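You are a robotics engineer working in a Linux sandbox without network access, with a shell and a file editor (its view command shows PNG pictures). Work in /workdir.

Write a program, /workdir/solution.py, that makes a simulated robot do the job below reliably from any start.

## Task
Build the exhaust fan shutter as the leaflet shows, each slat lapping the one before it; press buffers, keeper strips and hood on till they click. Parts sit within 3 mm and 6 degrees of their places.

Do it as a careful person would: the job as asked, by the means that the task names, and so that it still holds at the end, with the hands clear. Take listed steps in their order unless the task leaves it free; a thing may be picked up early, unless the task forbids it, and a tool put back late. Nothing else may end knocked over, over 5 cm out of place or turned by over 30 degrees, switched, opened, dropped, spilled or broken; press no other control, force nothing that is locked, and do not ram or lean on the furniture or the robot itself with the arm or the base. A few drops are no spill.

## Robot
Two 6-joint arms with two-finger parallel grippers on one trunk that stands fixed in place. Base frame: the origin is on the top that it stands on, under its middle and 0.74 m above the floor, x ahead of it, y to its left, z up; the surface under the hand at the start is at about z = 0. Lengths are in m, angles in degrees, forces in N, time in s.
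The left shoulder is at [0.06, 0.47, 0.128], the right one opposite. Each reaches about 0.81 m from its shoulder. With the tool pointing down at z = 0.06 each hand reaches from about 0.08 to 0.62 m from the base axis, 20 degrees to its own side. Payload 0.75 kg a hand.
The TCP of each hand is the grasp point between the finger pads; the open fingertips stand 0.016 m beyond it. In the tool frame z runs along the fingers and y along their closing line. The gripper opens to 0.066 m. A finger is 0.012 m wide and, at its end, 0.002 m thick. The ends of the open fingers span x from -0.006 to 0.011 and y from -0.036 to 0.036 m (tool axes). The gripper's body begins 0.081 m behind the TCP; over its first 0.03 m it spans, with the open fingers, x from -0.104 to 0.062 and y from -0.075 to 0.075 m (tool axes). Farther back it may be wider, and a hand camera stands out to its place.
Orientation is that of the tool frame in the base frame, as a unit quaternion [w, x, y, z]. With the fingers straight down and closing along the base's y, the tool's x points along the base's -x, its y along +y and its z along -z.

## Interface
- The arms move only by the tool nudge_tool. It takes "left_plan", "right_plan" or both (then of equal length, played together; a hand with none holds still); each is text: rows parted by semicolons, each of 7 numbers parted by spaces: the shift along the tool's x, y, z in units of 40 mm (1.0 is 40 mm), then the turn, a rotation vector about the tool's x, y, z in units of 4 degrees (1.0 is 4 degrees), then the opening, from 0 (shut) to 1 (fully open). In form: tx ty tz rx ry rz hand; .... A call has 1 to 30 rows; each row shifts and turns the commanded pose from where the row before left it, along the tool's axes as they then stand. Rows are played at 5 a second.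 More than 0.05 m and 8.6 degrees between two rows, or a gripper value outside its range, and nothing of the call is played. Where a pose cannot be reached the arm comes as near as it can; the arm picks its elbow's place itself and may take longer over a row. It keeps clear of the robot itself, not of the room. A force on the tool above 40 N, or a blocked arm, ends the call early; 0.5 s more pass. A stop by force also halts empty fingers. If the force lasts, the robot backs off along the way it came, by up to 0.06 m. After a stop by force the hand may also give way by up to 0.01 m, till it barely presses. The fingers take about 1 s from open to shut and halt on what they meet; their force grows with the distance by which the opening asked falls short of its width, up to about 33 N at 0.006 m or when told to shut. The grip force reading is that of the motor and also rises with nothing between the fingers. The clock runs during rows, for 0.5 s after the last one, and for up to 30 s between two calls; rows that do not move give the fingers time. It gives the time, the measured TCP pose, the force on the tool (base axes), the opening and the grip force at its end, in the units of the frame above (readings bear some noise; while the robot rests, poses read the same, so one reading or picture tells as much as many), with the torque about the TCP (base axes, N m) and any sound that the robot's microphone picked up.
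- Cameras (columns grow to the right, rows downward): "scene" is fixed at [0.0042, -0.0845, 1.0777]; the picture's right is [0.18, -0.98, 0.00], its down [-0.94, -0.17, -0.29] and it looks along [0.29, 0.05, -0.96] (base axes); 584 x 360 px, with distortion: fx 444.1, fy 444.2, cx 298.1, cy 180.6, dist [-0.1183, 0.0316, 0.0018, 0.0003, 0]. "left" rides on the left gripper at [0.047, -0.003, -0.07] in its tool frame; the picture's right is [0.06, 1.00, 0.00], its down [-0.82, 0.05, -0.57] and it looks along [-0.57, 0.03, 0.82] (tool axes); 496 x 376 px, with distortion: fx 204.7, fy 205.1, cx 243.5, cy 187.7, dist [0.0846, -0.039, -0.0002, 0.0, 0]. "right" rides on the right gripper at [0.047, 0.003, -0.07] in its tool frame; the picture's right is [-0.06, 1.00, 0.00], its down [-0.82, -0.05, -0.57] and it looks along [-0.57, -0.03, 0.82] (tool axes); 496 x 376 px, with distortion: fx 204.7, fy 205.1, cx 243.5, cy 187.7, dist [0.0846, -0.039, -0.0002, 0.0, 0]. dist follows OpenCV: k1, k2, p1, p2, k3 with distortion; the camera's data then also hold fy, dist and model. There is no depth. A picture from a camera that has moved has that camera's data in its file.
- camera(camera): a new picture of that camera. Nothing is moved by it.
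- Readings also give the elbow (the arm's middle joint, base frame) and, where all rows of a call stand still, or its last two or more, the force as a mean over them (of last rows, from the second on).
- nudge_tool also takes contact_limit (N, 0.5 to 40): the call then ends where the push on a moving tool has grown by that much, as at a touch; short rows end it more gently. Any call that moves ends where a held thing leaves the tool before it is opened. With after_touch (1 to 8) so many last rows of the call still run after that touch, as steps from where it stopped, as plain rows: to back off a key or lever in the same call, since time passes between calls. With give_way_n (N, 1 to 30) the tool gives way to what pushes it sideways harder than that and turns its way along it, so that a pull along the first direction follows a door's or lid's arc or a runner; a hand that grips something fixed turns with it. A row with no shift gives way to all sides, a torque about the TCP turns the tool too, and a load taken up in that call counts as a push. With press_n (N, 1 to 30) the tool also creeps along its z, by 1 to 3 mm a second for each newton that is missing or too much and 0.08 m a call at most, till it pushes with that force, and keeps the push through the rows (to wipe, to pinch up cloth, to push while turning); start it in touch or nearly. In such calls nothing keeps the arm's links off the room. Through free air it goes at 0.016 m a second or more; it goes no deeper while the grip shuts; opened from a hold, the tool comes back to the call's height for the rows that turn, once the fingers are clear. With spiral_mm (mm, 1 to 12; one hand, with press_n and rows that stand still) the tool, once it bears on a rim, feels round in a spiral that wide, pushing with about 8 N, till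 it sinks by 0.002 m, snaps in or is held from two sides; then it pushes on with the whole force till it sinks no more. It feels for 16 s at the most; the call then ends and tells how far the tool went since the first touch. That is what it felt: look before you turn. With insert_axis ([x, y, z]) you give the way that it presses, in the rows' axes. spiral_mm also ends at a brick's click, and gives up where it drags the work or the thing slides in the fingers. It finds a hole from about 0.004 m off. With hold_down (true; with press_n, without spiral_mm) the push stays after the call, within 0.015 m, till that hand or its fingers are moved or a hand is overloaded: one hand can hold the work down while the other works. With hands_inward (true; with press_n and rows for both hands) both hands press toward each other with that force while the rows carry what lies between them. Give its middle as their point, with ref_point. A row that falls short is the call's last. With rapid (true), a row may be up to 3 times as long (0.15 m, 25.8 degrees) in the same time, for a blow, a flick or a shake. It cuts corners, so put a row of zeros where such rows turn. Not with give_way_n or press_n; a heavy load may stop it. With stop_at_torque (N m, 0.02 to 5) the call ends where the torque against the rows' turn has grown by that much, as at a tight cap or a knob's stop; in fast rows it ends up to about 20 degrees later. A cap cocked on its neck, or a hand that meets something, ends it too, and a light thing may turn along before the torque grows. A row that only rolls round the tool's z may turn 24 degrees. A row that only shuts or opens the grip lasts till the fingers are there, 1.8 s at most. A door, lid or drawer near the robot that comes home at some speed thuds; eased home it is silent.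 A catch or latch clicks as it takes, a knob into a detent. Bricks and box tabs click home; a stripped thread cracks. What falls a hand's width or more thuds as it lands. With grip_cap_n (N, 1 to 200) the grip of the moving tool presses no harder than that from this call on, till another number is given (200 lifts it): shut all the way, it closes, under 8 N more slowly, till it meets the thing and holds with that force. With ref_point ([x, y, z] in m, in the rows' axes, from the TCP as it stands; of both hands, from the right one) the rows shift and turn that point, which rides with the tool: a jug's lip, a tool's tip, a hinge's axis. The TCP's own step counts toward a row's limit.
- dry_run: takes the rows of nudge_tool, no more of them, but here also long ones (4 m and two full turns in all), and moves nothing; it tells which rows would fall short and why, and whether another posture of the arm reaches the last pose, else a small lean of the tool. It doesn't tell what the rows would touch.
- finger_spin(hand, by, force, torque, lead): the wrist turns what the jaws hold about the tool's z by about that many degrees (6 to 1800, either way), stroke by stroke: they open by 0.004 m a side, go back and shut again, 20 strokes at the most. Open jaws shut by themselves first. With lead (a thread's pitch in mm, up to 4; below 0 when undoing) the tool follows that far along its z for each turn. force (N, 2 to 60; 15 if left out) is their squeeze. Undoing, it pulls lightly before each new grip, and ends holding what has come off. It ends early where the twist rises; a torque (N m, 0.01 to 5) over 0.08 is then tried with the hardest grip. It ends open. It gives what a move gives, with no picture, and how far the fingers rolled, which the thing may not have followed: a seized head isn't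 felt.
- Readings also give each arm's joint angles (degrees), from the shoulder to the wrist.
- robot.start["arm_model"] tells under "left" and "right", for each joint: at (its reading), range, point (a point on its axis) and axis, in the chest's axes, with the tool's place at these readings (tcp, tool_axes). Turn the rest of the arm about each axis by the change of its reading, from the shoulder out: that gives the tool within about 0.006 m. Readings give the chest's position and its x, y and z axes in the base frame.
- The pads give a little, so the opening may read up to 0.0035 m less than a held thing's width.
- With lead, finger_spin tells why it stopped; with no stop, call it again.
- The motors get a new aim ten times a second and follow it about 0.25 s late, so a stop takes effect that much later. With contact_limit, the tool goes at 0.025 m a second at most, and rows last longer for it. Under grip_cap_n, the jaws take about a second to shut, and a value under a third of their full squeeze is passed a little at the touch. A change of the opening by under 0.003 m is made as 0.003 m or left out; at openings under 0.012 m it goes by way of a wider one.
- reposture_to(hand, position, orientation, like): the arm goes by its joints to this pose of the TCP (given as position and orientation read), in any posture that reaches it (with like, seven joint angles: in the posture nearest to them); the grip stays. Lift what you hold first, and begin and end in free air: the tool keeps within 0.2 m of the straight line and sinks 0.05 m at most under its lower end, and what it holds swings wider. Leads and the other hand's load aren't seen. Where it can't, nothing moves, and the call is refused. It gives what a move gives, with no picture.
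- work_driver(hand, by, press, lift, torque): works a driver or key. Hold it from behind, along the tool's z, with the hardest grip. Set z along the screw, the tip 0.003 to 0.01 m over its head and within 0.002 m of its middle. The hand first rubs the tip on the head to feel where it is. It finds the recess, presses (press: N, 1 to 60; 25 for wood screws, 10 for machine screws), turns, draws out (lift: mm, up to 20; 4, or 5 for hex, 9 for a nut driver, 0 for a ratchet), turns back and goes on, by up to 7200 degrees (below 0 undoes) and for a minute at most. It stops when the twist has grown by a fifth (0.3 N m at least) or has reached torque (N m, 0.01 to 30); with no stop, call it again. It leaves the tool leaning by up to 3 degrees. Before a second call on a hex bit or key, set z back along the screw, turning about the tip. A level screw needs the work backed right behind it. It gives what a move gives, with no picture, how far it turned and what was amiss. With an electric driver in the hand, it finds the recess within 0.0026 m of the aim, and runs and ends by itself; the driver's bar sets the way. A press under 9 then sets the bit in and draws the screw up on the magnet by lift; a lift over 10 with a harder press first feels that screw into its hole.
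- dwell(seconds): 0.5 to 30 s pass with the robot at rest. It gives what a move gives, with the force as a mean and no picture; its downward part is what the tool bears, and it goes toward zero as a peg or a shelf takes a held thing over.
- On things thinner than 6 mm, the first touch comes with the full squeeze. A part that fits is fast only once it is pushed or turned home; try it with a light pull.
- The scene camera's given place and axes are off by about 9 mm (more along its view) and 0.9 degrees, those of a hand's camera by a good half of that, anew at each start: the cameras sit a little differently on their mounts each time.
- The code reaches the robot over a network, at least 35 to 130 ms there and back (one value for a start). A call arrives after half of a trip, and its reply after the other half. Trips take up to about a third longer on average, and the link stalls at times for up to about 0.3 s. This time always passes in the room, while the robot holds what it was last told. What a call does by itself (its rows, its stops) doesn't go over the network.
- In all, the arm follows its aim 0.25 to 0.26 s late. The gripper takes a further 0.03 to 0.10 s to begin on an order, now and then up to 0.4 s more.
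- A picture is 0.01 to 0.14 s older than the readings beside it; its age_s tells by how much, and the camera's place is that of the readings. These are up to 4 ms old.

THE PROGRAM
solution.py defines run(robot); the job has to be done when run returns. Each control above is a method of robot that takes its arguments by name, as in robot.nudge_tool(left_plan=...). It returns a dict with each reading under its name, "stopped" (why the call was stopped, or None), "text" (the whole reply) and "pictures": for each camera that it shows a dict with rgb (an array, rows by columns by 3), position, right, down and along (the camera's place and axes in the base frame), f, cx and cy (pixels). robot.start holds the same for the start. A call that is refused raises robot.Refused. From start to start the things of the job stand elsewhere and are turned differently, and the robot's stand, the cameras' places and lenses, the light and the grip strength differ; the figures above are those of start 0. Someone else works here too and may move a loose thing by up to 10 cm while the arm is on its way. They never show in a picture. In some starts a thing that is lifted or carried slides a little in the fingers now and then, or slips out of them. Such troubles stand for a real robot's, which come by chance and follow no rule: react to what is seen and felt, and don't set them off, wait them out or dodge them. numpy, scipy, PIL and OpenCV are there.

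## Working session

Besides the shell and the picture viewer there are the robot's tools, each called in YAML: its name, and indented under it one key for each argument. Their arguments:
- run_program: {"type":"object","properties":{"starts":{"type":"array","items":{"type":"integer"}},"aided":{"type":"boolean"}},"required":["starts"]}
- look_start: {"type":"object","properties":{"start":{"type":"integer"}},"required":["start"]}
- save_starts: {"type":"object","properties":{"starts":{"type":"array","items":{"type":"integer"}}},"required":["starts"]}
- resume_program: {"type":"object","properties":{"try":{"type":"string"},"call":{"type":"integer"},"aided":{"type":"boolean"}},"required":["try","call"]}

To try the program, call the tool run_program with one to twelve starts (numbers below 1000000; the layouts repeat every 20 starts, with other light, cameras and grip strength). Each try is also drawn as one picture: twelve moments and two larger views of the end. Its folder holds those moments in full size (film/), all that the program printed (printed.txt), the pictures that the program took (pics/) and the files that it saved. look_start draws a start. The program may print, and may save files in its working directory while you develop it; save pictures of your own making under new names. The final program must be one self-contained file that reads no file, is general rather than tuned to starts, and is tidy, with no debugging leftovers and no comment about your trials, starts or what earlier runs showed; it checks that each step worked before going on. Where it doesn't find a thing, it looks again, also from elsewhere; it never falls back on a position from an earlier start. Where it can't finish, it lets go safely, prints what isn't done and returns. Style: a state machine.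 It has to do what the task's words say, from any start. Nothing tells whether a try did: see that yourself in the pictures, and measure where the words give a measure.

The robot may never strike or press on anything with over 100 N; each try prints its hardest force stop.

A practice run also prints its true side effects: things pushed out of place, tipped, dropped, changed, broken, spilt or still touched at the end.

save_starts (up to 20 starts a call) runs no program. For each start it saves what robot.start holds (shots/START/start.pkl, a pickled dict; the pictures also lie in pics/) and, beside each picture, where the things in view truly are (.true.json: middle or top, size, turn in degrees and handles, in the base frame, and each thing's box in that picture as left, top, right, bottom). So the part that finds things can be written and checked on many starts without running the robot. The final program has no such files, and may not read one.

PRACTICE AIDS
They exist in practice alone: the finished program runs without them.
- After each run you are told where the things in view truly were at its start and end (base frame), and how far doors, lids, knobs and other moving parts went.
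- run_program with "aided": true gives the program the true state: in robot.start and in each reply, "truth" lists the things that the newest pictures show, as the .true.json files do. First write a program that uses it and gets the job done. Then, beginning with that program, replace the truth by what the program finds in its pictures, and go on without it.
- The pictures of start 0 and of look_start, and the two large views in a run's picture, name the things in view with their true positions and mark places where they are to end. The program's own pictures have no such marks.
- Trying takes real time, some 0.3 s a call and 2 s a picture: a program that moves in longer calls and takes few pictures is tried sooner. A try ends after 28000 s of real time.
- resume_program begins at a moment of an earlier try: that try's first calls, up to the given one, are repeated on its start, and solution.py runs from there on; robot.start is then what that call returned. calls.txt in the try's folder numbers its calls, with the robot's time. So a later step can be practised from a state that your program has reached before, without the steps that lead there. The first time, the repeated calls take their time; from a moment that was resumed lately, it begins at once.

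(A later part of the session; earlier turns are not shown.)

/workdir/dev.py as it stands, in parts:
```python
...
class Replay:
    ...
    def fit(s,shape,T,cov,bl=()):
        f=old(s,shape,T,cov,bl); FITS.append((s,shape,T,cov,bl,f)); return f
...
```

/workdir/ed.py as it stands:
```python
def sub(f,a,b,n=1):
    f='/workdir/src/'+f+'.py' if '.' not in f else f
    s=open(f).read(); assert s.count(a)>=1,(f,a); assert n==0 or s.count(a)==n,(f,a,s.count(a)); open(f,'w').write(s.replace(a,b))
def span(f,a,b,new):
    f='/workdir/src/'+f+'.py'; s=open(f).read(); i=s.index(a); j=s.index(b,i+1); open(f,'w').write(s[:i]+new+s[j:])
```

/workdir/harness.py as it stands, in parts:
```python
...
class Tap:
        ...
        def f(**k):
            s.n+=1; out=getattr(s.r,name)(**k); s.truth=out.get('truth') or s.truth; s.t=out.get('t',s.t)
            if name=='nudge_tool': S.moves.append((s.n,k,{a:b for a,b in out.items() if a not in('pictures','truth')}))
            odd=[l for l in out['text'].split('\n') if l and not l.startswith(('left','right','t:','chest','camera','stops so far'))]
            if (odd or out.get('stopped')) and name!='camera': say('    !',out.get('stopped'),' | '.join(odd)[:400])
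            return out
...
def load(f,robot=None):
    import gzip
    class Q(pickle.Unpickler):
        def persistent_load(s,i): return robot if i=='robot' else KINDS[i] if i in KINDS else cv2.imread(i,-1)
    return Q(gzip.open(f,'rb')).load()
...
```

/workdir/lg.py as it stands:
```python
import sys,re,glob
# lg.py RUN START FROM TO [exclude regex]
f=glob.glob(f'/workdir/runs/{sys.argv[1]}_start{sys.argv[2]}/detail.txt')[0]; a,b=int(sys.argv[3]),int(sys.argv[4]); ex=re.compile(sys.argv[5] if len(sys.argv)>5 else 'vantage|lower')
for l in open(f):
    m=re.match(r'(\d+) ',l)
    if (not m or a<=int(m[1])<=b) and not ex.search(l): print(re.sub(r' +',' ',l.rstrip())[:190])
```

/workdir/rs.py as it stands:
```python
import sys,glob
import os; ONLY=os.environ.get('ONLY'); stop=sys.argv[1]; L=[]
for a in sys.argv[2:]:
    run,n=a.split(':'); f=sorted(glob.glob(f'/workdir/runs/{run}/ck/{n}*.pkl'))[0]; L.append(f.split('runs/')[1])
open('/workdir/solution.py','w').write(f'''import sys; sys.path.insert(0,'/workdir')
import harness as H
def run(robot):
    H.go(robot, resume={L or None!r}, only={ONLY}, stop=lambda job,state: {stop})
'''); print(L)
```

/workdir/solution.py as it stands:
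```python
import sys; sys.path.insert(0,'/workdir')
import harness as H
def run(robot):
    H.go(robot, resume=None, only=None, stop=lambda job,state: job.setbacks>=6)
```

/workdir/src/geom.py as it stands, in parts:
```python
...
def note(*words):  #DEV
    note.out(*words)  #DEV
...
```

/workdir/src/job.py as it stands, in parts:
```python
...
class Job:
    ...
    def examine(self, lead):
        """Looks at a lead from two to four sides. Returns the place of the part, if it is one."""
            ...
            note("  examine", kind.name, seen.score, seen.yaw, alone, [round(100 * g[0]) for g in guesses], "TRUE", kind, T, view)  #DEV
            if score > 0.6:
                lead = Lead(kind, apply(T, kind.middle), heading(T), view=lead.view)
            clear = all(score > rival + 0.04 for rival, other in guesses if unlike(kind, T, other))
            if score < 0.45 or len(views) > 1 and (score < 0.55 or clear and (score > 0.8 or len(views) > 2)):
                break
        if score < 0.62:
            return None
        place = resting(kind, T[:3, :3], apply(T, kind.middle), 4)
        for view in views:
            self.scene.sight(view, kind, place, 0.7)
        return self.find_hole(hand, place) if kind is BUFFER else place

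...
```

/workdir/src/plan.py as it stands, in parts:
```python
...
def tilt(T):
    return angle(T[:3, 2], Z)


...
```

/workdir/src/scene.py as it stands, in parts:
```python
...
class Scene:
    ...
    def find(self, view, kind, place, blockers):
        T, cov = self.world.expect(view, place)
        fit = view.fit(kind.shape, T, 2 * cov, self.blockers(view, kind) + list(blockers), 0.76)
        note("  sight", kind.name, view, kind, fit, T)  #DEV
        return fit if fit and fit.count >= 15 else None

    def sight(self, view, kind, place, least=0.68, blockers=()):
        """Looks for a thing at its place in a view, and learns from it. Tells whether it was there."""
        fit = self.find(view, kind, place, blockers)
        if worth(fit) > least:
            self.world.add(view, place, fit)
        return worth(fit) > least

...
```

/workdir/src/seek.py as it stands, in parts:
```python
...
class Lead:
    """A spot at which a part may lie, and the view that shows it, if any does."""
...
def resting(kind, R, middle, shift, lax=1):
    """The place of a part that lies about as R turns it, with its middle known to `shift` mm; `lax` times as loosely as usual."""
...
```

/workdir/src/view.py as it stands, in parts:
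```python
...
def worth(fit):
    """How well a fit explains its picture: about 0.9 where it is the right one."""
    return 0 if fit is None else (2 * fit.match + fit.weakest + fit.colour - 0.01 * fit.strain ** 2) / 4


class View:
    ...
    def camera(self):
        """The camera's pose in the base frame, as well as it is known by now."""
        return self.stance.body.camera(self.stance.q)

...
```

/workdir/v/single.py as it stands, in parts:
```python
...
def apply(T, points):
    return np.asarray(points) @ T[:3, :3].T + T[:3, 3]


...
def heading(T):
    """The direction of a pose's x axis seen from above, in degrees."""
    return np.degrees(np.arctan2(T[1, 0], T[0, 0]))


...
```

```bash
cd /workdir && cat > t26.py <<'EOF'
from harness import *
import glob,time,re,sys
class Out(BaseException): pass
def case(run,ck):
    job,_=load(ck); job.overview=None; n0=int(ck.split('/')[-1][:4])
    nxt=[int(f.split('/')[-1][:4]) for f in sorted(glob.glob(f'runs/{run}/ck/*.pkl')) if int(f.split('/')[-1][:4])>n0]
    fs=[f for f in sorted(glob.glob(f'runs/{run}/dbg/*examine.pkl')) if n0<int(f.split('/')[-1][:4])<=(nxt[0] if nxt else 9999)]
    if not fs: return
    L=[load(f) for f in fs]; views=[l[0] for l in L]; fit=L[-1][1][1]; kind=L[0][1][0]
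    if kind is not job.kind: return
    for v in views: v.stance.body=[h for h in job.hands if h.side==v.stance.body.side][0]
    T=L[0][0].camera@L[0][1][1].T; m=apply(T,kind.middle)
    old=L[-1][0].camera@fit.T
    print('==',run,n0,kind.name,len(views),'old',np.round(apply(old,kind.middle)*1e3),round(heading(old)),round(tilt(old)),round(worth(fit),2))
    def look(*a,**k):
        if not views: raise Out
        return views.pop(0)
    job.look_at=look; job.find_hole=lambda h,p:p
    t0=time.process_time()
    try: p=job.examine(Lead(kind,np.r_[m[:2]+0.005,0.012],heading(T)+(0 if kind is not BUFFER else -heading(T))))
    except Out: print('   wants more')
    print('   %.1fs'%(time.process_time()-t0))
old=note.out
note.out=lambda *w: None if str(w[0]).strip()=='sight' else old(*w)
for run in sys.argv[1:]:
    for ck in sorted(glob.glob(f'runs/{run}/ck/*_find.pkl')): case(run,ck)
EOF
(python t26.py 029_start1 > v/a.txt 2>&1 &  python t26.py 029_start6 > v/b.txt 2>&1; wait); cat v/a.txt v/b.txt | cut -c1-160
```

```text
== 029_start1 22 frame 2 old [283.  34.  19.] -10 6 0.91
   examine frame 0.615 84 0.837 [85, 85, 64, 51, 50] at [276, 24, 22] -8 0
   examine frame 0.686 168 0.869 [89, 88, 88, 66, 48, 48] at [270, 19, 22] -8 0
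   10.6s
== 029_start1 84 frame 2 old [264.  40.  22.] 174 0 0.91
   examine frame 0.588 174 0.909 [91, 91, 71, 48, 47] at [264, 40, 22] 174 0
   examine frame 0.654 174 0.912 [91, 91, 91, 70, 45, 44] at [264, 40, 22] 174 0
   7.5s
== 029_start1 97 insect screen 2 old [ 317. -208.   24.] 90 0 0.82
   examine insect screen 0.705 90 0.867 [87, 87, 66] at [316, -208, 24] 90 0
   examine insect screen 0.647 90 0.819 [85, 85, 84, 64] at [316, -208, 24] 90 0
   2.8s
== 029_start1 153 buffer 2 old [ 173. -198.   16.] -4 0 0.99
   examine buffer 0.9 0 0.989 [99, 99, 81, 77, 75, 63] at [173, -197, 16] -3 0
   examine buffer 0.918 0 0.993 [99, 99, 99, 77, 76, 76, 75] at [173, -197, 16] 2 0
   2.6s
== 029_start1 201 buffer 2 old [ 153. -251.    7.] 4 0 0.97
   examine buffer 0.859 0 0.965 [97, 97, 76, 71, 71, 68] at [153, -252, 6] -4 1
   examine buffer 0.876 0 0.972 [97, 96, 96, 76, 74, 74, 73] at [153, -252, 6] 2 0
   2.6s
== 029_start1 273 buffer 2 old [308.  89.  24.] 63 90 0.95
   examine buffer 0.883 0 0.888 [90, 89, 86, 85, 78, 52] at [309, 94, 13] 77 88
   examine buffer 0.9 0 0.914 [86, 86, 86, 86, 73, 70, 69] at [308, 94, 14] 90 88
   3.2s
== 029_start1 293 buffer 2 old [308.  93.  15.] 83 87 0.89
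   examine buffer 0.883 0 0.873 [88, 88, 87, 84, 62, 55] at [309, 94, 14] 79 87
   examine buffer 0.912 0 0.859 [90, 90, 89, 89, 76, 67, 66] at [309, 94, 14] 80 86
   3.0s
== 029_start1 324 buffer 2 old [365. 380.   8.] -2 1 0.95
   examine buffer 0.849 0 0.958 [96, 96, 73, 69, 67, 67] at [366, 379, 8] 1 1
   examine buffer 0.844 0 0.953 [96, 96, 96, 69, 68, 67, 67] at [365, 379, 8] -1 1
   2.8s
== 029_start1 357 slat 2 old [310. 248.  24.] -93 2 0.91
   examine slat 0.847 84 0.779 [79, 78, 61, 58, 47] at [310, 249, 25] -93 0
   examine slat 0.825 84 0.848 [82, 82, 82, 61, 57, 53] at [310, 248, 24] -93 1
   4.0s
== 029_start1 393 slat 2 old [247. 252.  24.] -93 1 0.93
   examine slat 0.847 84 0.796 [80, 80, 66, 57, 48] at [246, 252, 24] -94 1
   examine slat 0.806 84 0.854 [83, 83, 83, 62, 56, 53] at [246, 252, 24] -93 0
   4.1s
== 029_start1 428 slat 2 old [374. 244.  25.] -93 2 0.92
   examine slat 0.858 84 0.792 [80, 80, 60, 58, 46] at [374, 244, 25] -93 0
   examine slat 0.847 84 0.874 [84, 84, 84, 59, 58, 55] at [374, 244, 25] -93 1
   3.9s
== 029_start1 462 slat 2 old [438. 240.  25.] -94 1 0.94
   examine slat 0.776 84 0.843 [85, 84, 67, 59, 48] at [439, 240, 24] -93 2
   examine slat 0.8 84 0.863 [86, 86, 86, 63, 56, 55] at [438, 240, 24] -94 1
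   4.1s
== 029_start1 496 slat 2 old [183. 255.  24.] -93 0 0.94
   examine slat 0.833 90 0.829 [83, 83, 60, 57, 50] at [182, 255, 24] -93 1
   examine slat 0.776 84 0.868 [85, 85, 85, 59, 56, 53] at [183, 255, 24] -93 0
   4.1s
== 029_start1 511 slat 2 old [183. 257.  24.] -95 1 0.93
   examine slat 0.844 84 0.804 [81, 81, 60, 55, 48] at [182, 258, 24] -95 1
   examine slat 0.779 84 0.863 [83, 83, 83, 58, 54, 52] at [183, 257, 24] -95 0
   4.3s
== 029_start1 529 slat 3 old [219. 160.  36.] -132 16 0.82
   examine slat 0.371 48 0.823 [84, 84, 75, 60, 44] at [219, 158, 39] -132 18
   examine slat 0.351 42 0.748 [82, 82, 82, 69, 58, 50] at [219, 158, 39] -132 18
   5.1s
== 029_start1 566 slat 2 old [290. 254.  21.] -31 8 0.93
   examine slat 0.867 150 0.901 [91, 91, 73, 51, 50] at [290, 254, 21] -31 10
   examine slat 0.923 150 0.854 [89, 89, 89, 64, 54, 52] at [290, 254, 21] -31 9
   4.0s
== 029_start1 599 slat 2 old [290. 257.  15.] 1 5 0.95
   examine slat 0.919 0 0.933 [94, 93, 74, 53, 50] at [290, 256, 14] 1 8
   examine slat 0.936 0 0.882 [91, 91, 91, 70, 58, 51] at [290, 256, 15] 1 7
   4.2s
== 029_start1 623 slat 2 old [264. 212.  22.] -3 21 0.82
   examine slat 0.744 174 0.882 [90, 89, 60, 43, 31] at [265, 213, 21] -3 21
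   examine slat 0.811 174 0.761 [84, 83, 83, 60, 45, 31] at [264, 212, 22] -3 21
   4.2s
== 029_start1 642 slat 3 old [289. 202.  19.] 117 18 0.77
   examine slat 0.827 120 0.763 [84, 74, 73, 71, 63] at [287, 204, 18] -61 156
   examine slat 0.774 120 0.785 [90, 86, 78, 77, 61, 58] at [287, 203, 20] -61 156
   4.9s
== 029_start1 657 slat 3 old [287. 202.  22.] 119 23 0.79
   examine slat 0.806 120 0.707 [85, 69, 68, 62, 56] at [287, 203, 19] -61 154
   examine slat 0.746 120 0.811 [84, 83, 78, 77, 51, 46] at [287, 203, 20] -61 155
   4.4s
== 029_start6 22 frame 2 old [289.  42.  19.] -87 3 0.9
   examine frame 0.58 0 0.841 [85, 85, 66, 54, 52] at [282, 48, 22] -86 0
   examine frame 0.601 90 0.888 [87, 87, 87, 65, 51, 50] at [279, 46, 22] -86 0
   10.3s
== 029_start6 74 frame 2 old [274.  44.  22.] -174 0 0.9
   examine frame 0.565 96 0.855 [85, 85, 66, 47, 46] at [273, 44, 22] -174 0
   examine frame 0.649 6 0.896 [88, 88, 88, 67, 48, 46] at [273, 44, 22] -174 0
   7.8s
== 029_start6 87 insect screen 2 old [ 310. -177.   22.] 84 1 0.81
   examine insect screen 0.668 84 0.867 [87, 87, 62] at [310, -178, 22] 84 1
   examine insect screen 0.641 84 0.813 [84, 84, 84, 65] at [310, -177, 22] 84 1
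   2.7s
== 029_start6 138 buffer 2 old [ 141. -151.    7.] 64 89 0.93
   examine buffer 0.854 0 0.889 [90, 89, 88, 86, 65, 59] at [141, -151, 7] 45 89
   examine buffer 0.805 0 0.905 [90, 90, 90, 90, 90, 78, 70] at [141, -150, 8] 74 88
   2.6s
== 029_start6 169 buffer 2 old [ 389. -293.   17.] 31 89 0.96
   examine buffer 0.923 0 0.916 [93, 92, 91, 86, 86, 79] at [389, -294, 16] 29 88
   examine buffer 0.894 0 0.944 [93, 93, 93, 93, 74, 74, 73] at [389, -294, 16] 29 88
   2.6s
== 029_start6 198 buffer 2 old [ 391. -296.   16.] -111 91 0.96
   examine buffer 0.916 0 0.946 [95, 95, 94, 90, 85, 82] at [392, -296, 15] -112 91
   examine buffer 0.886 0 0.941 [95, 95, 95, 95, 72, 70, 67] at [391, -296, 15] -112 91
   2.7s
== 029_start6 232 buffer 2 old [ 389. -299.   17.] 0 1 0.93
   examine buffer 0.905 0 0.97 [98, 97, 73, 70, 70, 67] at [389, -298, 17] -7 1
   examine buffer 0.911 0 0.931 [96, 95, 95, 68, 68, 65, 65] at [389, -298, 17] 1 1
   2.8s
== 029_start6 272 buffer 2 old [ 211. -430.    7.] 0 1 0.96
   examine buffer 0.86 0 0.909 [92, 91, 76, 74, 73, 59] at [210, -430, 7] 7 1
   examine buffer 0.786 0 0.963 [93, 93, 93, 72, 62, 59, 57] at [210, -430, 7] 0 2
   2.9s
== 029_start6 299 buffer 2 old [418.  83.   3.] -1 1 0.93
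   examine buffer 0.819 0 0.958 [96, 96, 75, 70, 70, 38] at [418, 84, 6] 6 1
   examine buffer 0.815 0 0.931 [95, 95, 94, 67, 65, 42, 41] at [418, 84, 5] -1 1
   2.7s
== 029_start6 338 slat 2 old [362. 275.  25.] -86 2 0.91
   examine slat 0.861 96 0.772 [78, 77, 61, 60, 46] at [362, 274, 24] -86 0
   examine slat 0.807 96 0.858 [82, 82, 82, 59, 57, 50] at [362, 275, 24] -86 1
   4.2s
== 029_start6 375 slat 2 old [234. 266.  25.] -86 3 0.91
   examine slat 0.858 96 0.762 [76, 76, 62, 58, 46] at [233, 266, 24] -86 1
   examine slat 0.797 96 0.859 [82, 82, 82, 57, 55, 50] at [234, 266, 24] -86 1
   4.0s
== 029_start6 406 slat 2 old [298. 270.  25.] -86 2 0.91
   examine slat 0.841 96 0.752 [76, 75, 59, 56, 49] at [298, 270, 24] -86 1
   examine slat 0.859 96 0.887 [83, 83, 83, 58, 57, 54] at [298, 270, 24] -86 0
   4.1s
== 029_start6 447 slat 2 old [170. 261.  23.] -86 1 0.91
   examine slat 0.8 96 0.787 [79, 78, 66, 51, 48] at [170, 261, 23] -86 1
   examine slat 0.765 96 0.882 [83, 83, 83, 59, 54, 51] at [170, 261, 23] -86 1
   3.9s
== 029_start6 479 slat 4 old [425. 279.  25.] -86 2 0.91
   examine slat 0.785 168 0.549 [54, 54, 52, 45, 42] at [488, -256, 27] -10 161
   examine slat 0.845 168 0.562 [55, 55, 50, 44, 44, 39] at [489, -249, 26] -10 16
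   3.2s
== 029_start6 526 keeper strip 2 old [ 276. -369.   20.] 0 3 0.83
   examine keeper strip 0.805 0 0.824 [83, 83, 62, 56] at [276, -370, 16] 0 1
   examine keeper strip 0.805 0 0.84 [82, 82, 82, 62, 59] at [276, -369, 17] 0 2
   3.8s
== 029_start6 568 keeper strip 2 old [ 276. -319.   20.] 0 4 0.85
   examine keeper strip 0.898 0 0.805 [80, 80, 64, 63] at [276, -319, 16] 0 1
   examine keeper strip 0.886 0 0.859 [82, 82, 82, 66, 63] at [276, -319, 17] 0 2
   3.7s
== 029_start6 630 hood 2 old [ 489. -250.   18.] 170 108 0.91
   examine hood 0.631 168 0.919 [91, 91, 90, 76, 71, 69, 68, 67, 58] at [489, -249, 17] 169 108
   examine hood 0.75 168 0.904 [91, 91, 91, 91, 70, 67, 67, 63, 62, 60] at [489, -250, 17] 170 108
   5.8s
== 029_start6 656 hood 3 old [ 348. -162.    6.] 76 100 0.57
   examine hood 0.4 66 0.753 [84, 83, 80, 79, 71, 63, 60, 59, 57] at [338, -158, 19] 81 87
   examine hood 0.629 78 0.95 [92, 92, 80, 80, 80, 71, 64, 59, 55, 51] at [337, -158, 19] -99 88
   8.7s
== 029_start6 694 hood 2 old [242. 195.  23.] -8 16 0.7
   examine hood 0.576 174 0.921 [95, 94, 69, 66, 62, 62, 55, 55, 54] at [242, 197, 35] -8 22
   examine hood 0.79 174 0.705 [93, 90, 71, 59, 58, 58, 50, 42, 41, 37] at [242, 197, 35] -7 23
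   8.1s
```

```bash
cd /workdir && python - <<'EOF'
from ed import *
sub('job','''        place = resting(kind, T[:3, :3], apply(T, kind.middle), 4)
        for view in views:
            self.scene.sight(view, kind, place, 0.7)
''','''        place = self.scene.adopt(views, kind, T)
''')
sub('scene','''    def sight(self, view, kind, place''','''    def adopt(self, views, kind, T):
        """The place of a part that some views show at T. The arms learn from them."""
        near, place = (resting(kind, T[:3, :3], apply(T, kind.middle), shift) for shift in (2, 15))
        for view, fit in [(view, self.find(view, kind, near, ())) for view in views]:
            if worth(fit) > 0.68:
                self.world.add(view, place, fit)
        return near if place.slot is None else place

    def sight(self, view, kind, place''')
sub('/workdir/rs.py',"only={ONLY},","only={ONLY}, drops={os.environ.get(\"DROPS\")},")
EOF
python t26.py 029_start7 2>&1 | head -12; DROPS='dict(chance=0.6)' python rs.py 'job.setbacks>=7'; cat solution.py
```

```text
== 029_start7 22 frame 2 old [273.  57.  20.] -100 4 0.91
   examine frame 0.539 174 0.918 [93, 93, 74, 54, 52] at [271, 64, 22] -102 0
   examine frame 0.607 78 0.896 [93, 93, 93, 73, 54, 53] at [277, 67, 22] -102 0
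   7.6s
== 029_start7 77 frame 2 old [275.  46.  22.] -180 0 0.94
   examine frame 0.546 90 0.899 [90, 90, 69, 47, 46] at [275, 46, 22] -180 0
   examine frame 0.657 0 0.943 [92, 92, 92, 70, 49, 49] at [275, 46, 22] -180 0
   5.9s
== 029_start7 90 insect screen 2 old [ 363. -153.   23.] 90 0 0.81
   examine insect screen 0.681 90 0.816 [82, 82, 58] at [363, -153, 24] 91 0
   examine insect screen 0.637 90 0.807 [81, 81, 81, 63] at [363, -153, 24] 91 0
   2.0s
[]
import sys; sys.path.insert(0,'/workdir')
import harness as H
def run(robot):
    H.go(robot, resume=None, only=None, drops=dict(chance=0.6), stop=lambda job,state: job.setbacks>=7)
```

run_program:
  starts: [9,11,13,15,16,19,0,10]
  aided: true

```text
start 9: the program ran to its end; ended at 153 s after 74 calls; force stops 0; side effects: none; picture: runs/030_start9/film.png
truly, at the start (base frame, m): shutter frame middle [0.333, 0.072, 0.022], turned -160.0 degrees; shutter slat middle [0.232, 0.324, 0.024], turned -90.0 degrees; shutter slat middle [0.296, 0.324, 0.024], turned -90.0 degrees; shutter slat middle [0.36, 0.325, 0.024], turned -90.0 degrees; shutter slat middle [0.424, 0.325, 0.024], turned -90.0 degrees; shutter slat middle [0.488, 0.325, 0.024], turned -90.0 degrees; insect screen middle [0.365, -0.155, 0.024], turned -90.0 degrees; rubber buffer middle [0.256, -0.118, 0.015], turned -74.0 degrees; rubber buffer middle [0.329, -0.315, 0.015], turned -104.0 degrees; keeper strip middle [0.325, -0.267, 0.015], turned -90.0 degrees; keeper strip middle [0.249, -0.42, 0.006], turned 50.0 degrees; rain hood middle [0.475, -0.175, 0.027], turned -90.0 degrees; trim board middle [0.35, -0.205, 0.008], turned -90.0 degrees; slat board middle [0.361, 0.325, 0.011], turned -90.0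 degrees; brown plug middle [0.525, -0.218, 0.006], turned 0.0 degrees; yellow plug middle [0.554, -0.218, 0.006], turned 0.0 degrees
truly, at the end (base frame, m): shutter frame middle [0.311, 0.051, 0.022], turned -168.0 degrees; shutter slat middle [0.232, 0.324, 0.024], turned -90.0 degrees; shutter slat middle [0.296, 0.324, 0.024], turned -90.0 degrees; shutter slat middle [0.36, 0.325, 0.024], turned -90.0 degrees; shutter slat middle [0.424, 0.325, 0.024], turned -90.0 degrees; shutter slat middle [0.488, 0.325, 0.024], turned -90.0 degrees; insect screen middle [0.365, -0.155, 0.024], turned -90.0 degrees; rubber buffer middle [0.256, -0.118, 0.015], turned -74.0 degrees; rubber buffer middle [0.329, -0.315, 0.015], turned -104.0 degrees; keeper strip middle [0.325, -0.267, 0.015], turned -90.0 degrees; keeper strip middle [0.249, -0.42, 0.006], turned 50.0 degrees; rain hood middle [0.475, -0.175, 0.027], turned -90.0 degrees; slat board middle [0.361, 0.325, 0.011], turned -90.0 degrees; trim board middle [0.35, -0.205, 0.008], turned -90.0 degrees; brown plug middle [0.525, -0.218, 0.006], turned 0.0 degrees; leaflet middle [0.649, 0.056, 0.133], turned -90.0 degrees
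64 frame, set_down: the right arm was stopped: stopped in row 7 (right hand): the arm was blocked; the commanded pose is now the measured one
69 frame, set_down: dropped on purpose
70 frame, recover: a pose is out of reach
71 frame, recover: a pose is out of reach
72 frame, recover: a pose is out of reach
73 frame, recover: a pose is out of reach
74 frame, recover: a pose is out of reach
end: seated 0 calls 74 t 152.6 real 235 cpu 29 MB 259

start 11: the program ran to its end; ended at 726 s after 339 calls; force stops 0; side effects: none; picture: runs/030_start11/film.png
truly, at the start (base frame, m): shutter frame middle [0.272, 0.076, 0.022], turned 6.0 degrees; shutter slat middle [0.224, 0.324, 0.024], turned -90.0 degrees; shutter slat middle [0.288, 0.324, 0.024], turned -90.0 degrees; shutter slat middle [0.352, 0.324, 0.024], turned -90.0 degrees; shutter slat middle [0.416, 0.323, 0.024], turned -90.0 degrees; shutter slat middle [0.48, 0.323, 0.024], turned -90.0 degrees; insect screen middle [0.365, -0.155, 0.024], turned -90.0 degrees; rubber buffer middle [0.245, -0.115, 0.015], turned -90.0 degrees; rubber buffer middle [0.203, -0.406, 0.006], turned 83.0 degrees; keeper strip middle [0.325, -0.267, 0.015], turned -90.0 degrees; keeper strip middle [0.389, -0.376, 0.012], turned 56.0 degrees; rain hood middle [0.488, -0.201, 0.016], turned 74.0 degrees; trim board middle [0.35, -0.205, 0.008], turned -90.0 degrees; slat board middle [0.353, 0.324, 0.011], turned -90.0 degrees; leaflet middle [0.628, 0.103, 0.133], turned -90.0 degrees; brown plug middle [0.525, -0.218, 0.006], turned 0.0 degrees
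truly, at the end (base frame, m): shutter frame middle [0.278, 0.048, 0.022], turned 177.0 degrees; shutter slat middle [0.224, 0.324, 0.024], turned -90.0 degrees; shutter slat middle [0.288, 0.324, 0.024], turned -90.0 degrees; shutter slat middle [0.352, 0.324, 0.024], turned -90.0 degrees; shutter slat middle [0.416, 0.323, 0.024], turned -90.0 degrees; shutter slat middle [0.48, 0.323, 0.024], turned -90.0 degrees; insect screen middle [0.278, 0.045, 0.012], turned 177.0 degrees; rubber buffer middle [0.242, 0.129, 0.025], turned 127.0 degrees; rubber buffer middle [0.188, -0.443, 0.006], turned 128.0 degrees; keeper strip middle [0.325, -0.267, 0.015], turned -90.0 degrees; keeper strip middle [0.389, -0.376, 0.012], turned 56.0 degrees; rain hood middle [0.488, -0.201, 0.016], turned 74.0 degrees; slat board middle [0.353, 0.324, 0.011], turned -90.0 degrees; trim board middle [0.35, -0.205, 0.008], turned -90.0 degrees; brown plug middle [0.525, -0.472, 0.006], turned 0.0 degrees; brown lead middle [0.525, -0.345, 0.003]
67 frame, set_down: dropped on purpose
227 buffer, find: the right arm was stopped: out of reach
229 buffer, find: not found
260 buffer, find: not found
298 buffer, pick: the right arm was stopped: out of reach
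316 buffer, pick: the right arm was stopped: out of reach
327 buffer, pick: the right arm was stopped: out of reach
339 buffer, pick: the right arm was stopped: out of reach
end: seated 2 calls 339 t 726.1 real 1388 cpu 133 MB 271

start 13: the program ran to its end; ended at 708 s after 283 calls; force stops 0; side effects: none; picture: runs/030_start13/film.png
truly, at the start (base frame, m): shutter frame middle [0.368, 0.076, 0.022], turned 73.0 degrees; shutter slat middle [0.218, 0.321, 0.024], turned -89.0 degrees; shutter slat middle [0.282, 0.322, 0.024], turned -89.0 degrees; shutter slat middle [0.346, 0.322, 0.024], turned -89.0 degrees; shutter slat middle [0.41, 0.323, 0.024], turned -89.0 degrees; shutter slat middle [0.474, 0.324, 0.024], turned -89.0 degrees; insect screen middle [0.365, -0.155, 0.024], turned -90.0 degrees; rubber buffer middle [0.281, -0.337, 0.015], turned 35.0 degrees; keeper strip middle [0.392, -0.323, 0.015], turned 70.0 degrees; keeper strip middle [0.278, -0.422, 0.006], turned -100.0 degrees; rain hood middle [0.475, -0.175, 0.027], turned -90.0 degrees; trim board middle [0.35, -0.205, 0.008], turned -90.0 degrees; brown plug middle [0.525, -0.218, 0.006], turned 0.0 degrees; yellow plug middle [0.554, -0.218, 0.006], turned 0.0 degrees; slat board middle [0.347, 0.322, 0.011], turned -89.0 degrees; brown lead middle [0.525, -0.345, 0.003]
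truly, at the end (base frame, m): shutter frame middle [0.328, 0.195, 0.039], turned -178.0 degrees; shutter slat middle [0.218, 0.321, 0.024], turned -89.0 degrees; shutter slat middle [0.282, 0.322, 0.026], turned -99.0 degrees; shutter slat middle [0.346, 0.322, 0.024], turned -89.0 degrees; shutter slat middle [0.414, 0.32, 0.034], turned -92.0 degrees; shutter slat middle [0.474, 0.324, 0.024], turned -89.0 degrees; insect screen middle [0.365, -0.155, 0.024], turned -90.0 degrees; rubber buffer middle [0.199, -0.122, 0.006], turned -80.0 degrees; rubber buffer middle [0.281, -0.337, 0.015], turned 35.0 degrees; keeper strip middle [0.392, -0.323, 0.015], turned 70.0 degrees; keeper strip middle [0.278, -0.422, 0.006], turned -100.0 degrees; rain hood middle [0.475, -0.175, 0.027], turned -90.0 degrees; leaflet middle [0.647, 0.105, 0.133], turned -90.0 degrees; trim board middle [0.35, -0.205, 0.008], turned -90.0 degrees; slat board middle [0.347, 0.322, 0.011], turned -89.0 degrees; brown lead middle [0.525, -0.345, 0.003]
69 frame, set_down: dropped on purpose
75 frame, find: not found
115 frame, find: not found
159 frame, find: not found
199 frame, find: not found
239 frame, find: not found
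283 frame, find: not found
end: seated 0 calls 283 t 707.9 real 1258 cpu 247 MB 254

start 15: the program ran to its end; ended at 2100 s after 1013 calls; force stops 0; side effects: none; picture: runs/030_start15/film.png
truly, at the start (base frame, m): shutter frame middle [0.331, 0.083, 0.022], turned -91.0 degrees; shutter slat middle [0.233, 0.318, 0.024], turned -93.0 degrees; shutter slat middle [0.296, 0.315, 0.024], turned -93.0 degrees; shutter slat middle [0.36, 0.312, 0.024], turned -93.0 degrees; shutter slat middle [0.424, 0.309, 0.024], turned -93.0 degrees; shutter slat middle [0.488, 0.306, 0.024], turned -93.0 degrees; insect screen middle [0.37, -0.17, 0.024], turned -93.0 degrees; rubber buffer middle [0.228, -0.102, 0.015], turned -72.0 degrees; rubber buffer middle [0.292, -0.269, 0.015], turned 53.0 degrees; keeper strip middle [0.206, -0.3, 0.015], turned -21.0 degrees; keeper strip middle [0.38, -0.412, 0.011], turned 39.0 degrees; rain hood middle [0.479, -0.194, 0.027], turned -93.0 degrees; trim board middle [0.353, -0.219, 0.008], turned -93.0 degrees; brown plug middle [0.525, -0.218, 0.006], turned 0.0 degrees; yellow plug middle [0.554, -0.218, 0.006], turned 0.0 degrees; brown lead middle [0.525, -0.345, 0.003]
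truly, at the end (base frame, m): shutter frame middle [0.272, 0.046, 0.022], turned -179.0 degrees; shutter slat middle [0.267, 0.043, 0.044], turned -177.0 degrees; shutter slat middle [0.271, 0.108, 0.033], turned -179.0 degrees; shutter slat middle [0.271, 0.052, 0.033], turned -179.0 degrees; shutter slat middle [0.272, 0.08, 0.033], turned -179.0 degrees; shutter slat middle [0.272, 0.024, 0.033], turned -179.0 degrees; insect screen middle [0.273, 0.044, 0.012], turned 1.0 degrees; keeper strip middle [0.206, -0.3, 0.015], turned -21.0 degrees; keeper strip middle [0.38, -0.412, 0.011], turned 39.0 degrees; rain hood middle [0.479, -0.194, 0.027], turned -93.0 degrees; slat board middle [0.361, 0.312, 0.011], turned -93.0 degrees; trim board middle [0.353, -0.219, 0.008], turned -93.0 degrees; brown plug middle [0.525, -0.218, 0.006], turned 0.0 degrees; orange work shirt middle [0.552, 0.542, 0.044], its own corners (two of the hem, then the upper outer ends) [[0.56, 0.448, 0.003], [0.533, 0.552, 0.002], [0.681, 0.461, 0.012], [0.493, 0.473, 0.001]], the middle of its top edge [0.584, 0.652, 0.004], 12% lying open; yellow plug middle [0.554, -0.218, 0.006], turned 0.0 degrees; leaflet middle [0.648, 0.08, 0.133], turned -90.0 degrees
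68 frame, set_down: dropped on purpose
101 frame, pick: the left arm was stopped: stopped in row 7 (left hand): the held thing left the tool; the commanded pose is now the measured one
185 insect screen, insert: dropped on purpose
302 buffer, insert: dropped on purpose
384 buffer, set_down: the right arm was stopped: stopped in row 1 (right hand): the held thing left the tool; the commanded pose is now the measured one
562 slat, insert: dropped on purpose
654 slat, insert: dropped on purpose
708 slat, find: not found
749 slat, find: not found
814 slat, find: not found
869 slat, find: not found
921 slat, find: not found
1003 slat, insert: dropped on purpose
1013 slat, find: not found
end: seated 7 calls 1013 t 2100.1 real 3495 cpu 428 MB 255

start 16: the program ran to its end; ended at 1839 s after 992 calls; force stops 0; side effects: none; picture: runs/030_start16/film.png
truly, at the start (base frame, m): shutter frame middle [0.412, 0.068, 0.022], turned -87.0 degrees; shutter slat middle [0.219, 0.291, 0.024], turned -88.0 degrees; shutter slat middle [0.282, 0.293, 0.024], turned -88.0 degrees; shutter slat middle [0.346, 0.295, 0.024], turned -88.0 degrees; shutter slat middle [0.41, 0.296, 0.024], turned -88.0 degrees; shutter slat middle [0.474, 0.298, 0.024], turned -88.0 degrees; insect screen middle [0.365, -0.155, 0.024], turned -90.0 degrees; rubber buffer middle [0.238, -0.21, 0.015], turned -70.0 degrees; keeper strip middle [0.325, -0.267, 0.015], turned -90.0 degrees; keeper strip middle [0.29, -0.433, 0.006], turned -66.0 degrees; rain hood middle [0.475, -0.175, 0.027], turned -90.0 degrees; trim board middle [0.35, -0.205, 0.008], turned -90.0 degrees; slat board middle [0.347, 0.295, 0.011], turned -88.0 degrees; brown plug middle [0.525, -0.218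, 0.006], turned 0.0 degrees; yellow plug middle [0.554, -0.218, 0.006], turned 0.0 degrees; leaflet middle [0.63, 0.114, 0.133], turned -91.0 degrees
truly, at the end (base frame, m): shutter frame middle [0.257, 0.045, 0.022], turned 180.0 degrees; shutter slat middle [0.256, 0.05, 0.033], turned 180.0 degrees; shutter slat middle [0.257, 0.106, 0.033], turned 180.0 degrees; shutter slat middle [0.256, 0.022, 0.033], turned 180.0 degrees; shutter slat middle [0.257, 0.078, 0.033], turned 180.0 degrees; shutter slat middle [0.257, -0.006, 0.033], turned 180.0 degrees; keeper strip middle [0.176, 0.045, 0.04], turned 0.0 degrees; keeper strip middle [0.338, 0.044, 0.04], turned 180.0 degrees; rain hood middle [0.257, -0.041, 0.052], turned 180.0 degrees; slat board middle [0.347, 0.295, 0.011], turned -88.0 degrees; trim board middle [0.35, -0.205, 0.008], turned -90.0 degrees; brown lead middle [0.525, -0.345, 0.003]; brown plug middle [0.525, -0.218, 0.006], turned 0.0 degrees; brown plug middle [0.525, -0.472, 0.006], turned 0.0 degrees; yellow lead middle [0.555, -0.345, 0.003]; yellow plug middle [0.554, -0.218, 0.006], turned 0.0 degrees
69 frame, set_down: dropped on purpose
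102 insect screen, insert: dropped on purpose
170 buffer, insert: dropped on purpose
228 buffer, insert: dropped on purpose
236 buffer, find: not found
325 slat, insert: dropped on purpose
398 slat, insert: dropped on purpose
415 slat, pick: something is in the fingers' way
435 slat, pick: the fingers did not close on it as they should
544 slat, insert: dropped on purpose
614 slat, find: not found
658 slat, pick: the fingers did not close on it as they should
685 slat, insert: dropped on purpose
706 slat, find: not found
808 keeper strip, set_down: dropped on purpose
892 keeper strip, insert: the right arm was stopped: stopped in row 5 (right hand): the held thing left the tool; the commanded pose is now the measured one
end: seated 11 calls 992 t 1838.9 real 3111 cpu 372 MB 258

start 19: the program ran to its end; ended at 1605 s after 812 calls; force stops 0; side effects: none; picture: runs/030_start19/film.png
truly, at the start (base frame, m): shutter frame middle [0.29, 0.091, 0.022], turned 180.0 degrees; shutter slat middle [0.235, 0.319, 0.024], turned -93.0 degrees; shutter slat middle [0.299, 0.316, 0.024], turned -93.0 degrees; shutter slat middle [0.363, 0.312, 0.024], turned -93.0 degrees; shutter slat middle [0.433, 0.293, 0.024], turned -95.0 degrees; shutter slat middle [0.491, 0.305, 0.024], turned -93.0 degrees; insect screen middle [0.365, -0.155, 0.024], turned -90.0 degrees; rubber buffer middle [0.245, -0.175, 0.015], turned -90.0 degrees; keeper strip middle [0.292, -0.253, 0.015], turned -93.0 degrees; keeper strip middle [0.37, -0.346, 0.014], turned 59.0 degrees; rain hood middle [0.475, -0.175, 0.027], turned -90.0 degrees; trim board middle [0.35, -0.205, 0.008], turned -90.0 degrees; slat board middle [0.364, 0.312, 0.011], turned -93.0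 degrees; brown plug middle [0.525, -0.218, 0.006], turned 0.0 degrees; yellow plug middle [0.554, -0.218, 0.006], turned 0.0 degrees; leaflet middle [0.643, 0.073, 0.133], turned -89.0 degrees
truly, at the end (base frame, m): shutter frame middle [0.28, 0.049, 0.022], turned -179.0 degrees; shutter slat middle [0.257, 0.159, 0.027], turned -165.0 degrees; shutter slat middle [0.279, 0.11, 0.033], turned -179.0 degrees; shutter slat middle [0.28, 0.083, 0.033], turned -179.0 degrees; shutter slat middle [0.281, 0.027, 0.033], turned -179.0 degrees; shutter slat middle [0.28, 0.055, 0.033], turned -179.0 degrees; insect screen middle [0.28, 0.047, 0.012], turned -179.0 degrees; keeper strip middle [0.292, -0.253, 0.015], turned -93.0 degrees; keeper strip middle [0.37, -0.346, 0.014], turned 59.0 degrees; rain hood middle [0.475, -0.175, 0.027], turned -90.0 degrees; brown plug middle [0.525, -0.218, 0.006], turned 0.0 degrees; yellow plug middle [0.554, -0.218, 0.006], turned 0.0 degrees; trim board middle [0.35, -0.205, 0.008], turned -90.0 degrees; brown lead middle [0.525, -0.345, 0.003]; yellow lead middle [0.555, -0.345, 0.003]; slat board middle [0.364, 0.312, 0.011], turned -93.0 degrees
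106 insect screen, insert: dropped on purpose
257 buffer, insert: dropped on purpose
322 slat, insert: dropped on purpose
388 slat, insert: dropped on purpose
448 slat, insert: dropped on purpose
577 slat, insert: dropped on purpose
597 slat, find: not found
646 slat, find: not found
681 slat, find: the right arm was stopped: out of reach
711 slat, find: not found
757 slat, find: not found
812 slat, find: not found
end: seated 7 calls 812 t 1604.5 real 2663 cpu 333 MB 255

start 0: the program ran to its end; ended at 1515 s after 869 calls; force stops 0; side effects: none; picture: runs/030_start0/film.png
truly, at the start (base frame, m): shutter frame middle [0.337, 0.089, 0.022], turned -85.0 degrees; shutter slat middle [0.242, 0.31, 0.024], turned -90.0 degrees; shutter slat middle [0.306, 0.31, 0.024], turned -90.0 degrees; shutter slat middle [0.37, 0.31, 0.024], turned -90.0 degrees; shutter slat middle [0.434, 0.31, 0.024], turned -90.0 degrees; shutter slat middle [0.498, 0.31, 0.024], turned -90.0 degrees; insect screen middle [0.327, -0.14, 0.024], turned -61.0 degrees; rubber buffer middle [0.462, -0.103, 0.015], turned -167.0 degrees; rubber buffer middle [0.285, -0.37, 0.006], turned -96.0 degrees; keeper strip middle [0.325, -0.267, 0.015], turned -90.0 degrees; keeper strip middle [0.327, -0.415, 0.011], turned -178.0 degrees; rain hood middle [0.472, -0.314, 0.016], turned -78.0 degrees; trim board middle [0.35, -0.205, 0.008], turned -90.0 degrees; slat board middle [0.37, 0.31, 0.011], turned -90.0 degrees; brown plug middle [0.525, -0.218, 0.006], turned 0.0 degrees; leaflet middle [0.635, 0.075, 0.133], turned -90.0 degrees
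truly, at the end (base frame, m): shutter frame middle [0.266, 0.053, 0.022], turned -174.0 degrees; shutter slat middle [0.269, 0.031, 0.033], turned -174.0 degrees; shutter slat middle [0.263, 0.087, 0.033], turned -174.0 degrees; shutter slat middle [0.266, 0.059, 0.033], turned -174.0 degrees; shutter slat middle [0.26, 0.115, 0.033], turned -174.0 degrees; shutter slat middle [0.27, 0.003, 0.033], turned -174.0 degrees; insect screen middle [0.265, 0.052, 0.012], turned -174.0 degrees; keeper strip middle [0.185, 0.045, 0.04], turned -174.0 degrees; keeper strip middle [0.347, 0.062, 0.04], turned -174.0 degrees; rain hood middle [0.275, -0.032, 0.052], turned -175.0 degrees; slat board middle [0.37, 0.31, 0.011], turned -90.0 degrees; trim board middle [0.35, -0.205, 0.008], turned -90.0 degrees; brown lead middle [0.525, -0.345, 0.003]; brown plug middle [0.525, -0.218, 0.006], turned 0.0 degrees; brown plug middle [0.525, -0.472, 0.006], turned 0.0 degrees; yellow lead middle [0.555, -0.345, 0.003]
106 insect screen, insert: dropped on purpose
239 buffer, insert: dropped on purpose
341 slat, insert: dropped on purpose
531 keeper strip, insert: dropped on purpose
545 keeper strip, pick: the right arm was stopped: stopped in row 6 (right hand): the held thing left the tool; the commanded pose is now the measured one
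627 keeper strip, insert: dropped on purpose
end: seated 11 calls 869 t 1514.6 real 2605 cpu 257 MB 252

start 10: the program ran to its end; ended at 2364 s after 1217 calls; force stops 0; side effects: none; picture: runs/030_start10/film.png
truly, at the start (base frame, m): shutter frame middle [0.366, 0.022, 0.022], turned -94.0 degrees; shutter slat middle [0.214, 0.265, 0.024], turned -89.0 degrees; shutter slat middle [0.278, 0.266, 0.024], turned -89.0 degrees; shutter slat middle [0.342, 0.268, 0.024], turned -89.0 degrees; shutter slat middle [0.406, 0.27, 0.024], turned -89.0 degrees; shutter slat middle [0.47, 0.271, 0.024], turned -89.0 degrees; insect screen middle [0.328, -0.218, 0.024], turned -134.0 degrees; rubber buffer middle [0.199, -0.201, 0.006], turned 99.0 degrees; rubber buffer middle [0.207, -0.428, 0.006], turned 143.0 degrees; keeper strip middle [0.4, -0.417, 0.006], turned 88.0 degrees; keeper strip middle [0.245, -0.37, 0.015], turned 92.0 degrees; rain hood middle [0.485, -0.269, 0.012], turned 93.0 degrees; trim board middle [0.35, -0.255, 0.008], turned -90.0 degrees; slat board middle [0.342, 0.268, 0.011], turned -89.0 degrees; brown plug middle [0.525, -0.268, 0.006], turned 0.0 degrees; leaflet middle [0.639, 0.094, 0.133], turned -91.0 degrees
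truly, at the end (base frame, m): shutter frame middle [0.283, 0.043, 0.022], turned -180.0 degrees; shutter slat middle [0.282, 0.049, 0.033], turned -180.0 degrees; shutter slat middle [0.284, 0.105, 0.033], turned 180.0 degrees; shutter slat middle [0.282, -0.007, 0.033], turned -180.0 degrees; shutter slat middle [0.283, 0.077, 0.033], turned -180.0 degrees; shutter slat middle [0.283, 0.021, 0.033], turned -180.0 degrees; insect screen middle [0.282, 0.041, 0.012], turned -180.0 degrees; keeper strip middle [0.202, 0.043, 0.04], turned 180.0 degrees; keeper strip middle [0.364, 0.044, 0.04], turned 0.0 degrees; rain hood middle [0.283, -0.043, 0.052], turned -180.0 degrees; slat board middle [0.343, 0.268, 0.011], turned -89.0 degrees; trim board middle [0.344, -0.256, 0.008], turned -89.0 degrees; brown lead middle [0.525, -0.395, 0.003]; brown plug middle [0.525, -0.268, 0.006], turned 0.0 degrees; yellow lead middle [0.555, -0.395, 0.003]; yellow plug middle [0.554, -0.268, 0.006], turned 0.0 degrees
49 frame, pick: it is not where it was
162 insect screen, insert: dropped on purpose
293 buffer, set_down: dropped on purpose
440 slat, insert: dropped on purpose
540 slat, insert: dropped on purpose
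603 slat, insert: dropped on purpose
668 slat, find: not found
761 keeper strip, insert: dropped on purpose
854 keeper strip, insert: dropped on purpose
1038 hood, pick: it does not sit in the fingers as it should
1043 hood, hand_over: dropped on purpose
1070 hood, pick: something is in the fingers' way
1095 hood, pick: the fingers did not close on it as they should
1103 hood, find: not found
end: seated 11 calls 1217 t 2363.5 real 4020 cpu 418 MB 257
```

```bash
cd /workdir && python lg.py 030 9 45 80 'vantage|lower' | cut -c1-220 | head -40; python - <<'EOF'
import pickle,numpy as np
m=pickle.load(open('/workdir/runs/030_start9/moves.pkl','rb'))
for n,k,o in m:
    if 60<=n<=71: print(n,list(k)[0],k[list(k)[0]].count(';')+1,o['right_position'],o['right_joint angles'],o['right_wrist_force'],o['right_gripper_width'])
for n,k,o in m:
    if n==64: print(o['text']); print(k)
EOF
```

```text
46 sight frame W0.92 m0.91 w0.86 c1.00 s0.4 n610 [ 0.2 -0.3 -0.2 -0.1 0.1 0. ]
46 STATE pick frame 0 t=110.6 real=177
46 pick right 0.128 -1 0 0 0 0.013
48 sight frame W0.89 m0.89 w0.78 c0.99 s1.3 n390 [-0.5 0.3 0.5 0. 0.5 0.1]
61 grip 21.7 21.9
63 held W0.77 m0.77 w0.58 c0.97 s0.3 n228 [-0. -0.5 -2.1 -0.9 0.2 0. ]
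63 STATE route frame 0 t=132.7 real=212
63 route 0 12.2
63 STATE set_down frame 0 t=132.7 real=213
64 ! stopped in row 7 (right hand): the arm was blocked; the commanded pose is now the measured one stopped in row 7 (right hand): the arm was blocked; the commanded pose is now the measured
64 PRINT frame, set_down: the right arm was stopped: stopped in row 7 (right hand): the arm was blocked; the commanded pose is now the measured one
64 STATE recover frame 0 t=140.7 real=221
66 STATE route frame 0 t=143.5 real=225
66 route 0 12.2
66 STATE set_down frame 0 t=143.5 real=225
69 DROP ('frame', 0) 0.07 [ 0.33 -0.03 0.15]
69 PRINT frame, set_down: dropped on purpose
69 STATE recover frame 0 t=147.5 real=229
70 PRINT frame, recover: a pose is out of reach
70 STATE recover frame 0 t=148.5 real=230
71 PRINT frame, recover: a pose is out of reach
71 STATE recover frame 0 t=149.5 real=232
72 PRINT frame, recover: a pose is out of reach
72 STATE recover frame 0 t=150.6 real=233
73 PRINT frame, recover: a pose is out of reach
73 STATE recover frame 0 t=151.6 real=234
74 PRINT frame, recover: a pose is out of reach
74 STATE recover frame 0 t=152.6 real=235
60 right_plan 2 [0.3598, -0.0201, 0.0281] [54.9, 44.4, 0.0, 59.7, 4.0, 76.7, -145.6] [0.8, 1.2, 1.1] 0.0351
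61 right_plan 3 [0.3593, -0.0196, 0.0281] [55.0, 44.4, 0.0, 59.7, 3.9, 76.7, -145.6] [-0.8, -1.5, 3.0] 0.0217
62 right_plan 7 [0.3568, -0.0236, 0.0566] [54.9, 44.4, 0.0, 54.2, 3.8, 85.1, -145.8] [2.9, 4.4, -8.9] 0.0217
64 right_plan 12 [0.3275, -0.036, 0.0434] [57.2, 43.8, 0.0, 58.4, 3.0, 87.7, -137.0] [2.2, 3.3, 0.7] 0.022
65 right_plan 2 [0.3269, -0.0366, 0.0413] [57.2, 43.8, 0.0, 58.8, 3.1, 87.3, -136.8] [2.7, 2.6, 1.2] 0.022
66 right_plan 6 [0.3263, -0.0348, 0.0789] [57.4, 44.7, 0.0, 50.2, 2.9, 97.2, -135.4] [-3.8, -4.5, -6.5] 0.0217
67 right_plan 1 [0.3263, -0.0349, 0.0883] [57.4, 44.7, 0.0, 48.4, 2.9, 99.4, -135.4] [2.3, 2.9, -6.7] 0.0217
68 right_plan 3 [0.3272, -0.0344, 0.1504] [57.4, 45.4, 0.0, 35.1, 3.0, 111.1, -135.4] [-3.8, -4.5, -2.2] 0.0418
69 right_plan 3 [0.3274, -0.0343, 0.1506] [57.4, 45.5, 0.0, 34.9, 3.0, 111.2, -135.4] [-3.3, -4.2, -1.6] 0.0
70 right_plan 2 [0.3277, -0.0339, 0.1503] [57.4, 45.5, 0.0, 34.9, 3.0, 111.0, -135.4] [1.0, 1.6, -0.5] 0.0
71 right_plan 2 [0.3276, -0.0339, 0.1507] [57.4, 45.5, 0.0, 34.9, 3.0, 111.1, -135.4] [-1.7, -1.0, -0.4] 0.0
t: 140.7
left_position: [0.2312, 0.3449, 0.1716]
left_orientation: [-0.014, 0.023, 1.0, -0.004]
left_wrist_force: [0.3, 0.2, -0.2]
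left_torque: [0.03, -0.02, -0.01]
left_gripper_width: 0.0661
left_grasp_force: 0.1
left_joint angles: [35.0, -26.3, 0.0, 126.3, 1.3, 81.1, 32.1]
left_elbow: [-0.005, 0.5159, 0.4232]
right_position: [0.3275, -0.036, 0.0434]
right_orientation: [0.049, 0.989, 0.12, -0.076]
right_wrist_force: [2.2, 3.3, 0.7]
right_torque: [0.66, 0.15, 0.09]
right_gripper_width: 0.022
right_grasp_force: 33.2
right_joint angles: [57.2, 43.8, 0.0, 58.4, 3.0, 87.7, -137.0]
right_elbow: [0.1959, -0.2591, 0.3031]
right joints allow a turn about the tool's z of: [310.0, -40.0]
chest position: [0.0, 0.0001, 0.128]
chest axes: [[1.0, 0.0, 0.0], [0.0, 1.0, 0.0], [0.0, 0.0, 1.0]]
stops so far: 1
stopped in row 7 (right hand): the arm was blocked; the commanded pose is now the measured one
{'right_plan': '-0.045302 0.002048 -0.345302 -0.012627 -0.022191 -0.036794 0.000000; -0.069808 -0.011033 -0.720849 -0.001559 -0.001428 -0.085271 0.000000; -0.034545 -0.004843 -0.364109 -0.001449 0.004202 -0.163672 0.000000; -0.215782 0.002608 0.157229 -0.121106 0.003567 0.533040 0.000000; -0.403042 -0.024889 0.085140 -0.010249 0.100388 0.904596 0.000000; -0.603604 0.002412 0.121525 -0.000010 0.152875 1.331174 0.000000; -0.599314 0.059727 0.113226 0.021362 0.150652 1.306796 0.000000; -0.393709 0.076654 0.070304 0.026617 0.096553 0.859599 0.000000; -0.194061 0.050230 0.033493 0.016986 0.046549 0.426610 0.000000; 0.016224 0.024935 0.634543 -0.384061 -0.186246 0.049081 0.000000; 0.032206 0.000884 0.573040 -0.012242 0.018159 0.059195 0.000000; 0.014070 -0.000783 0.286436 -0.003666 0.004223 0.029860 0.000000'}
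```

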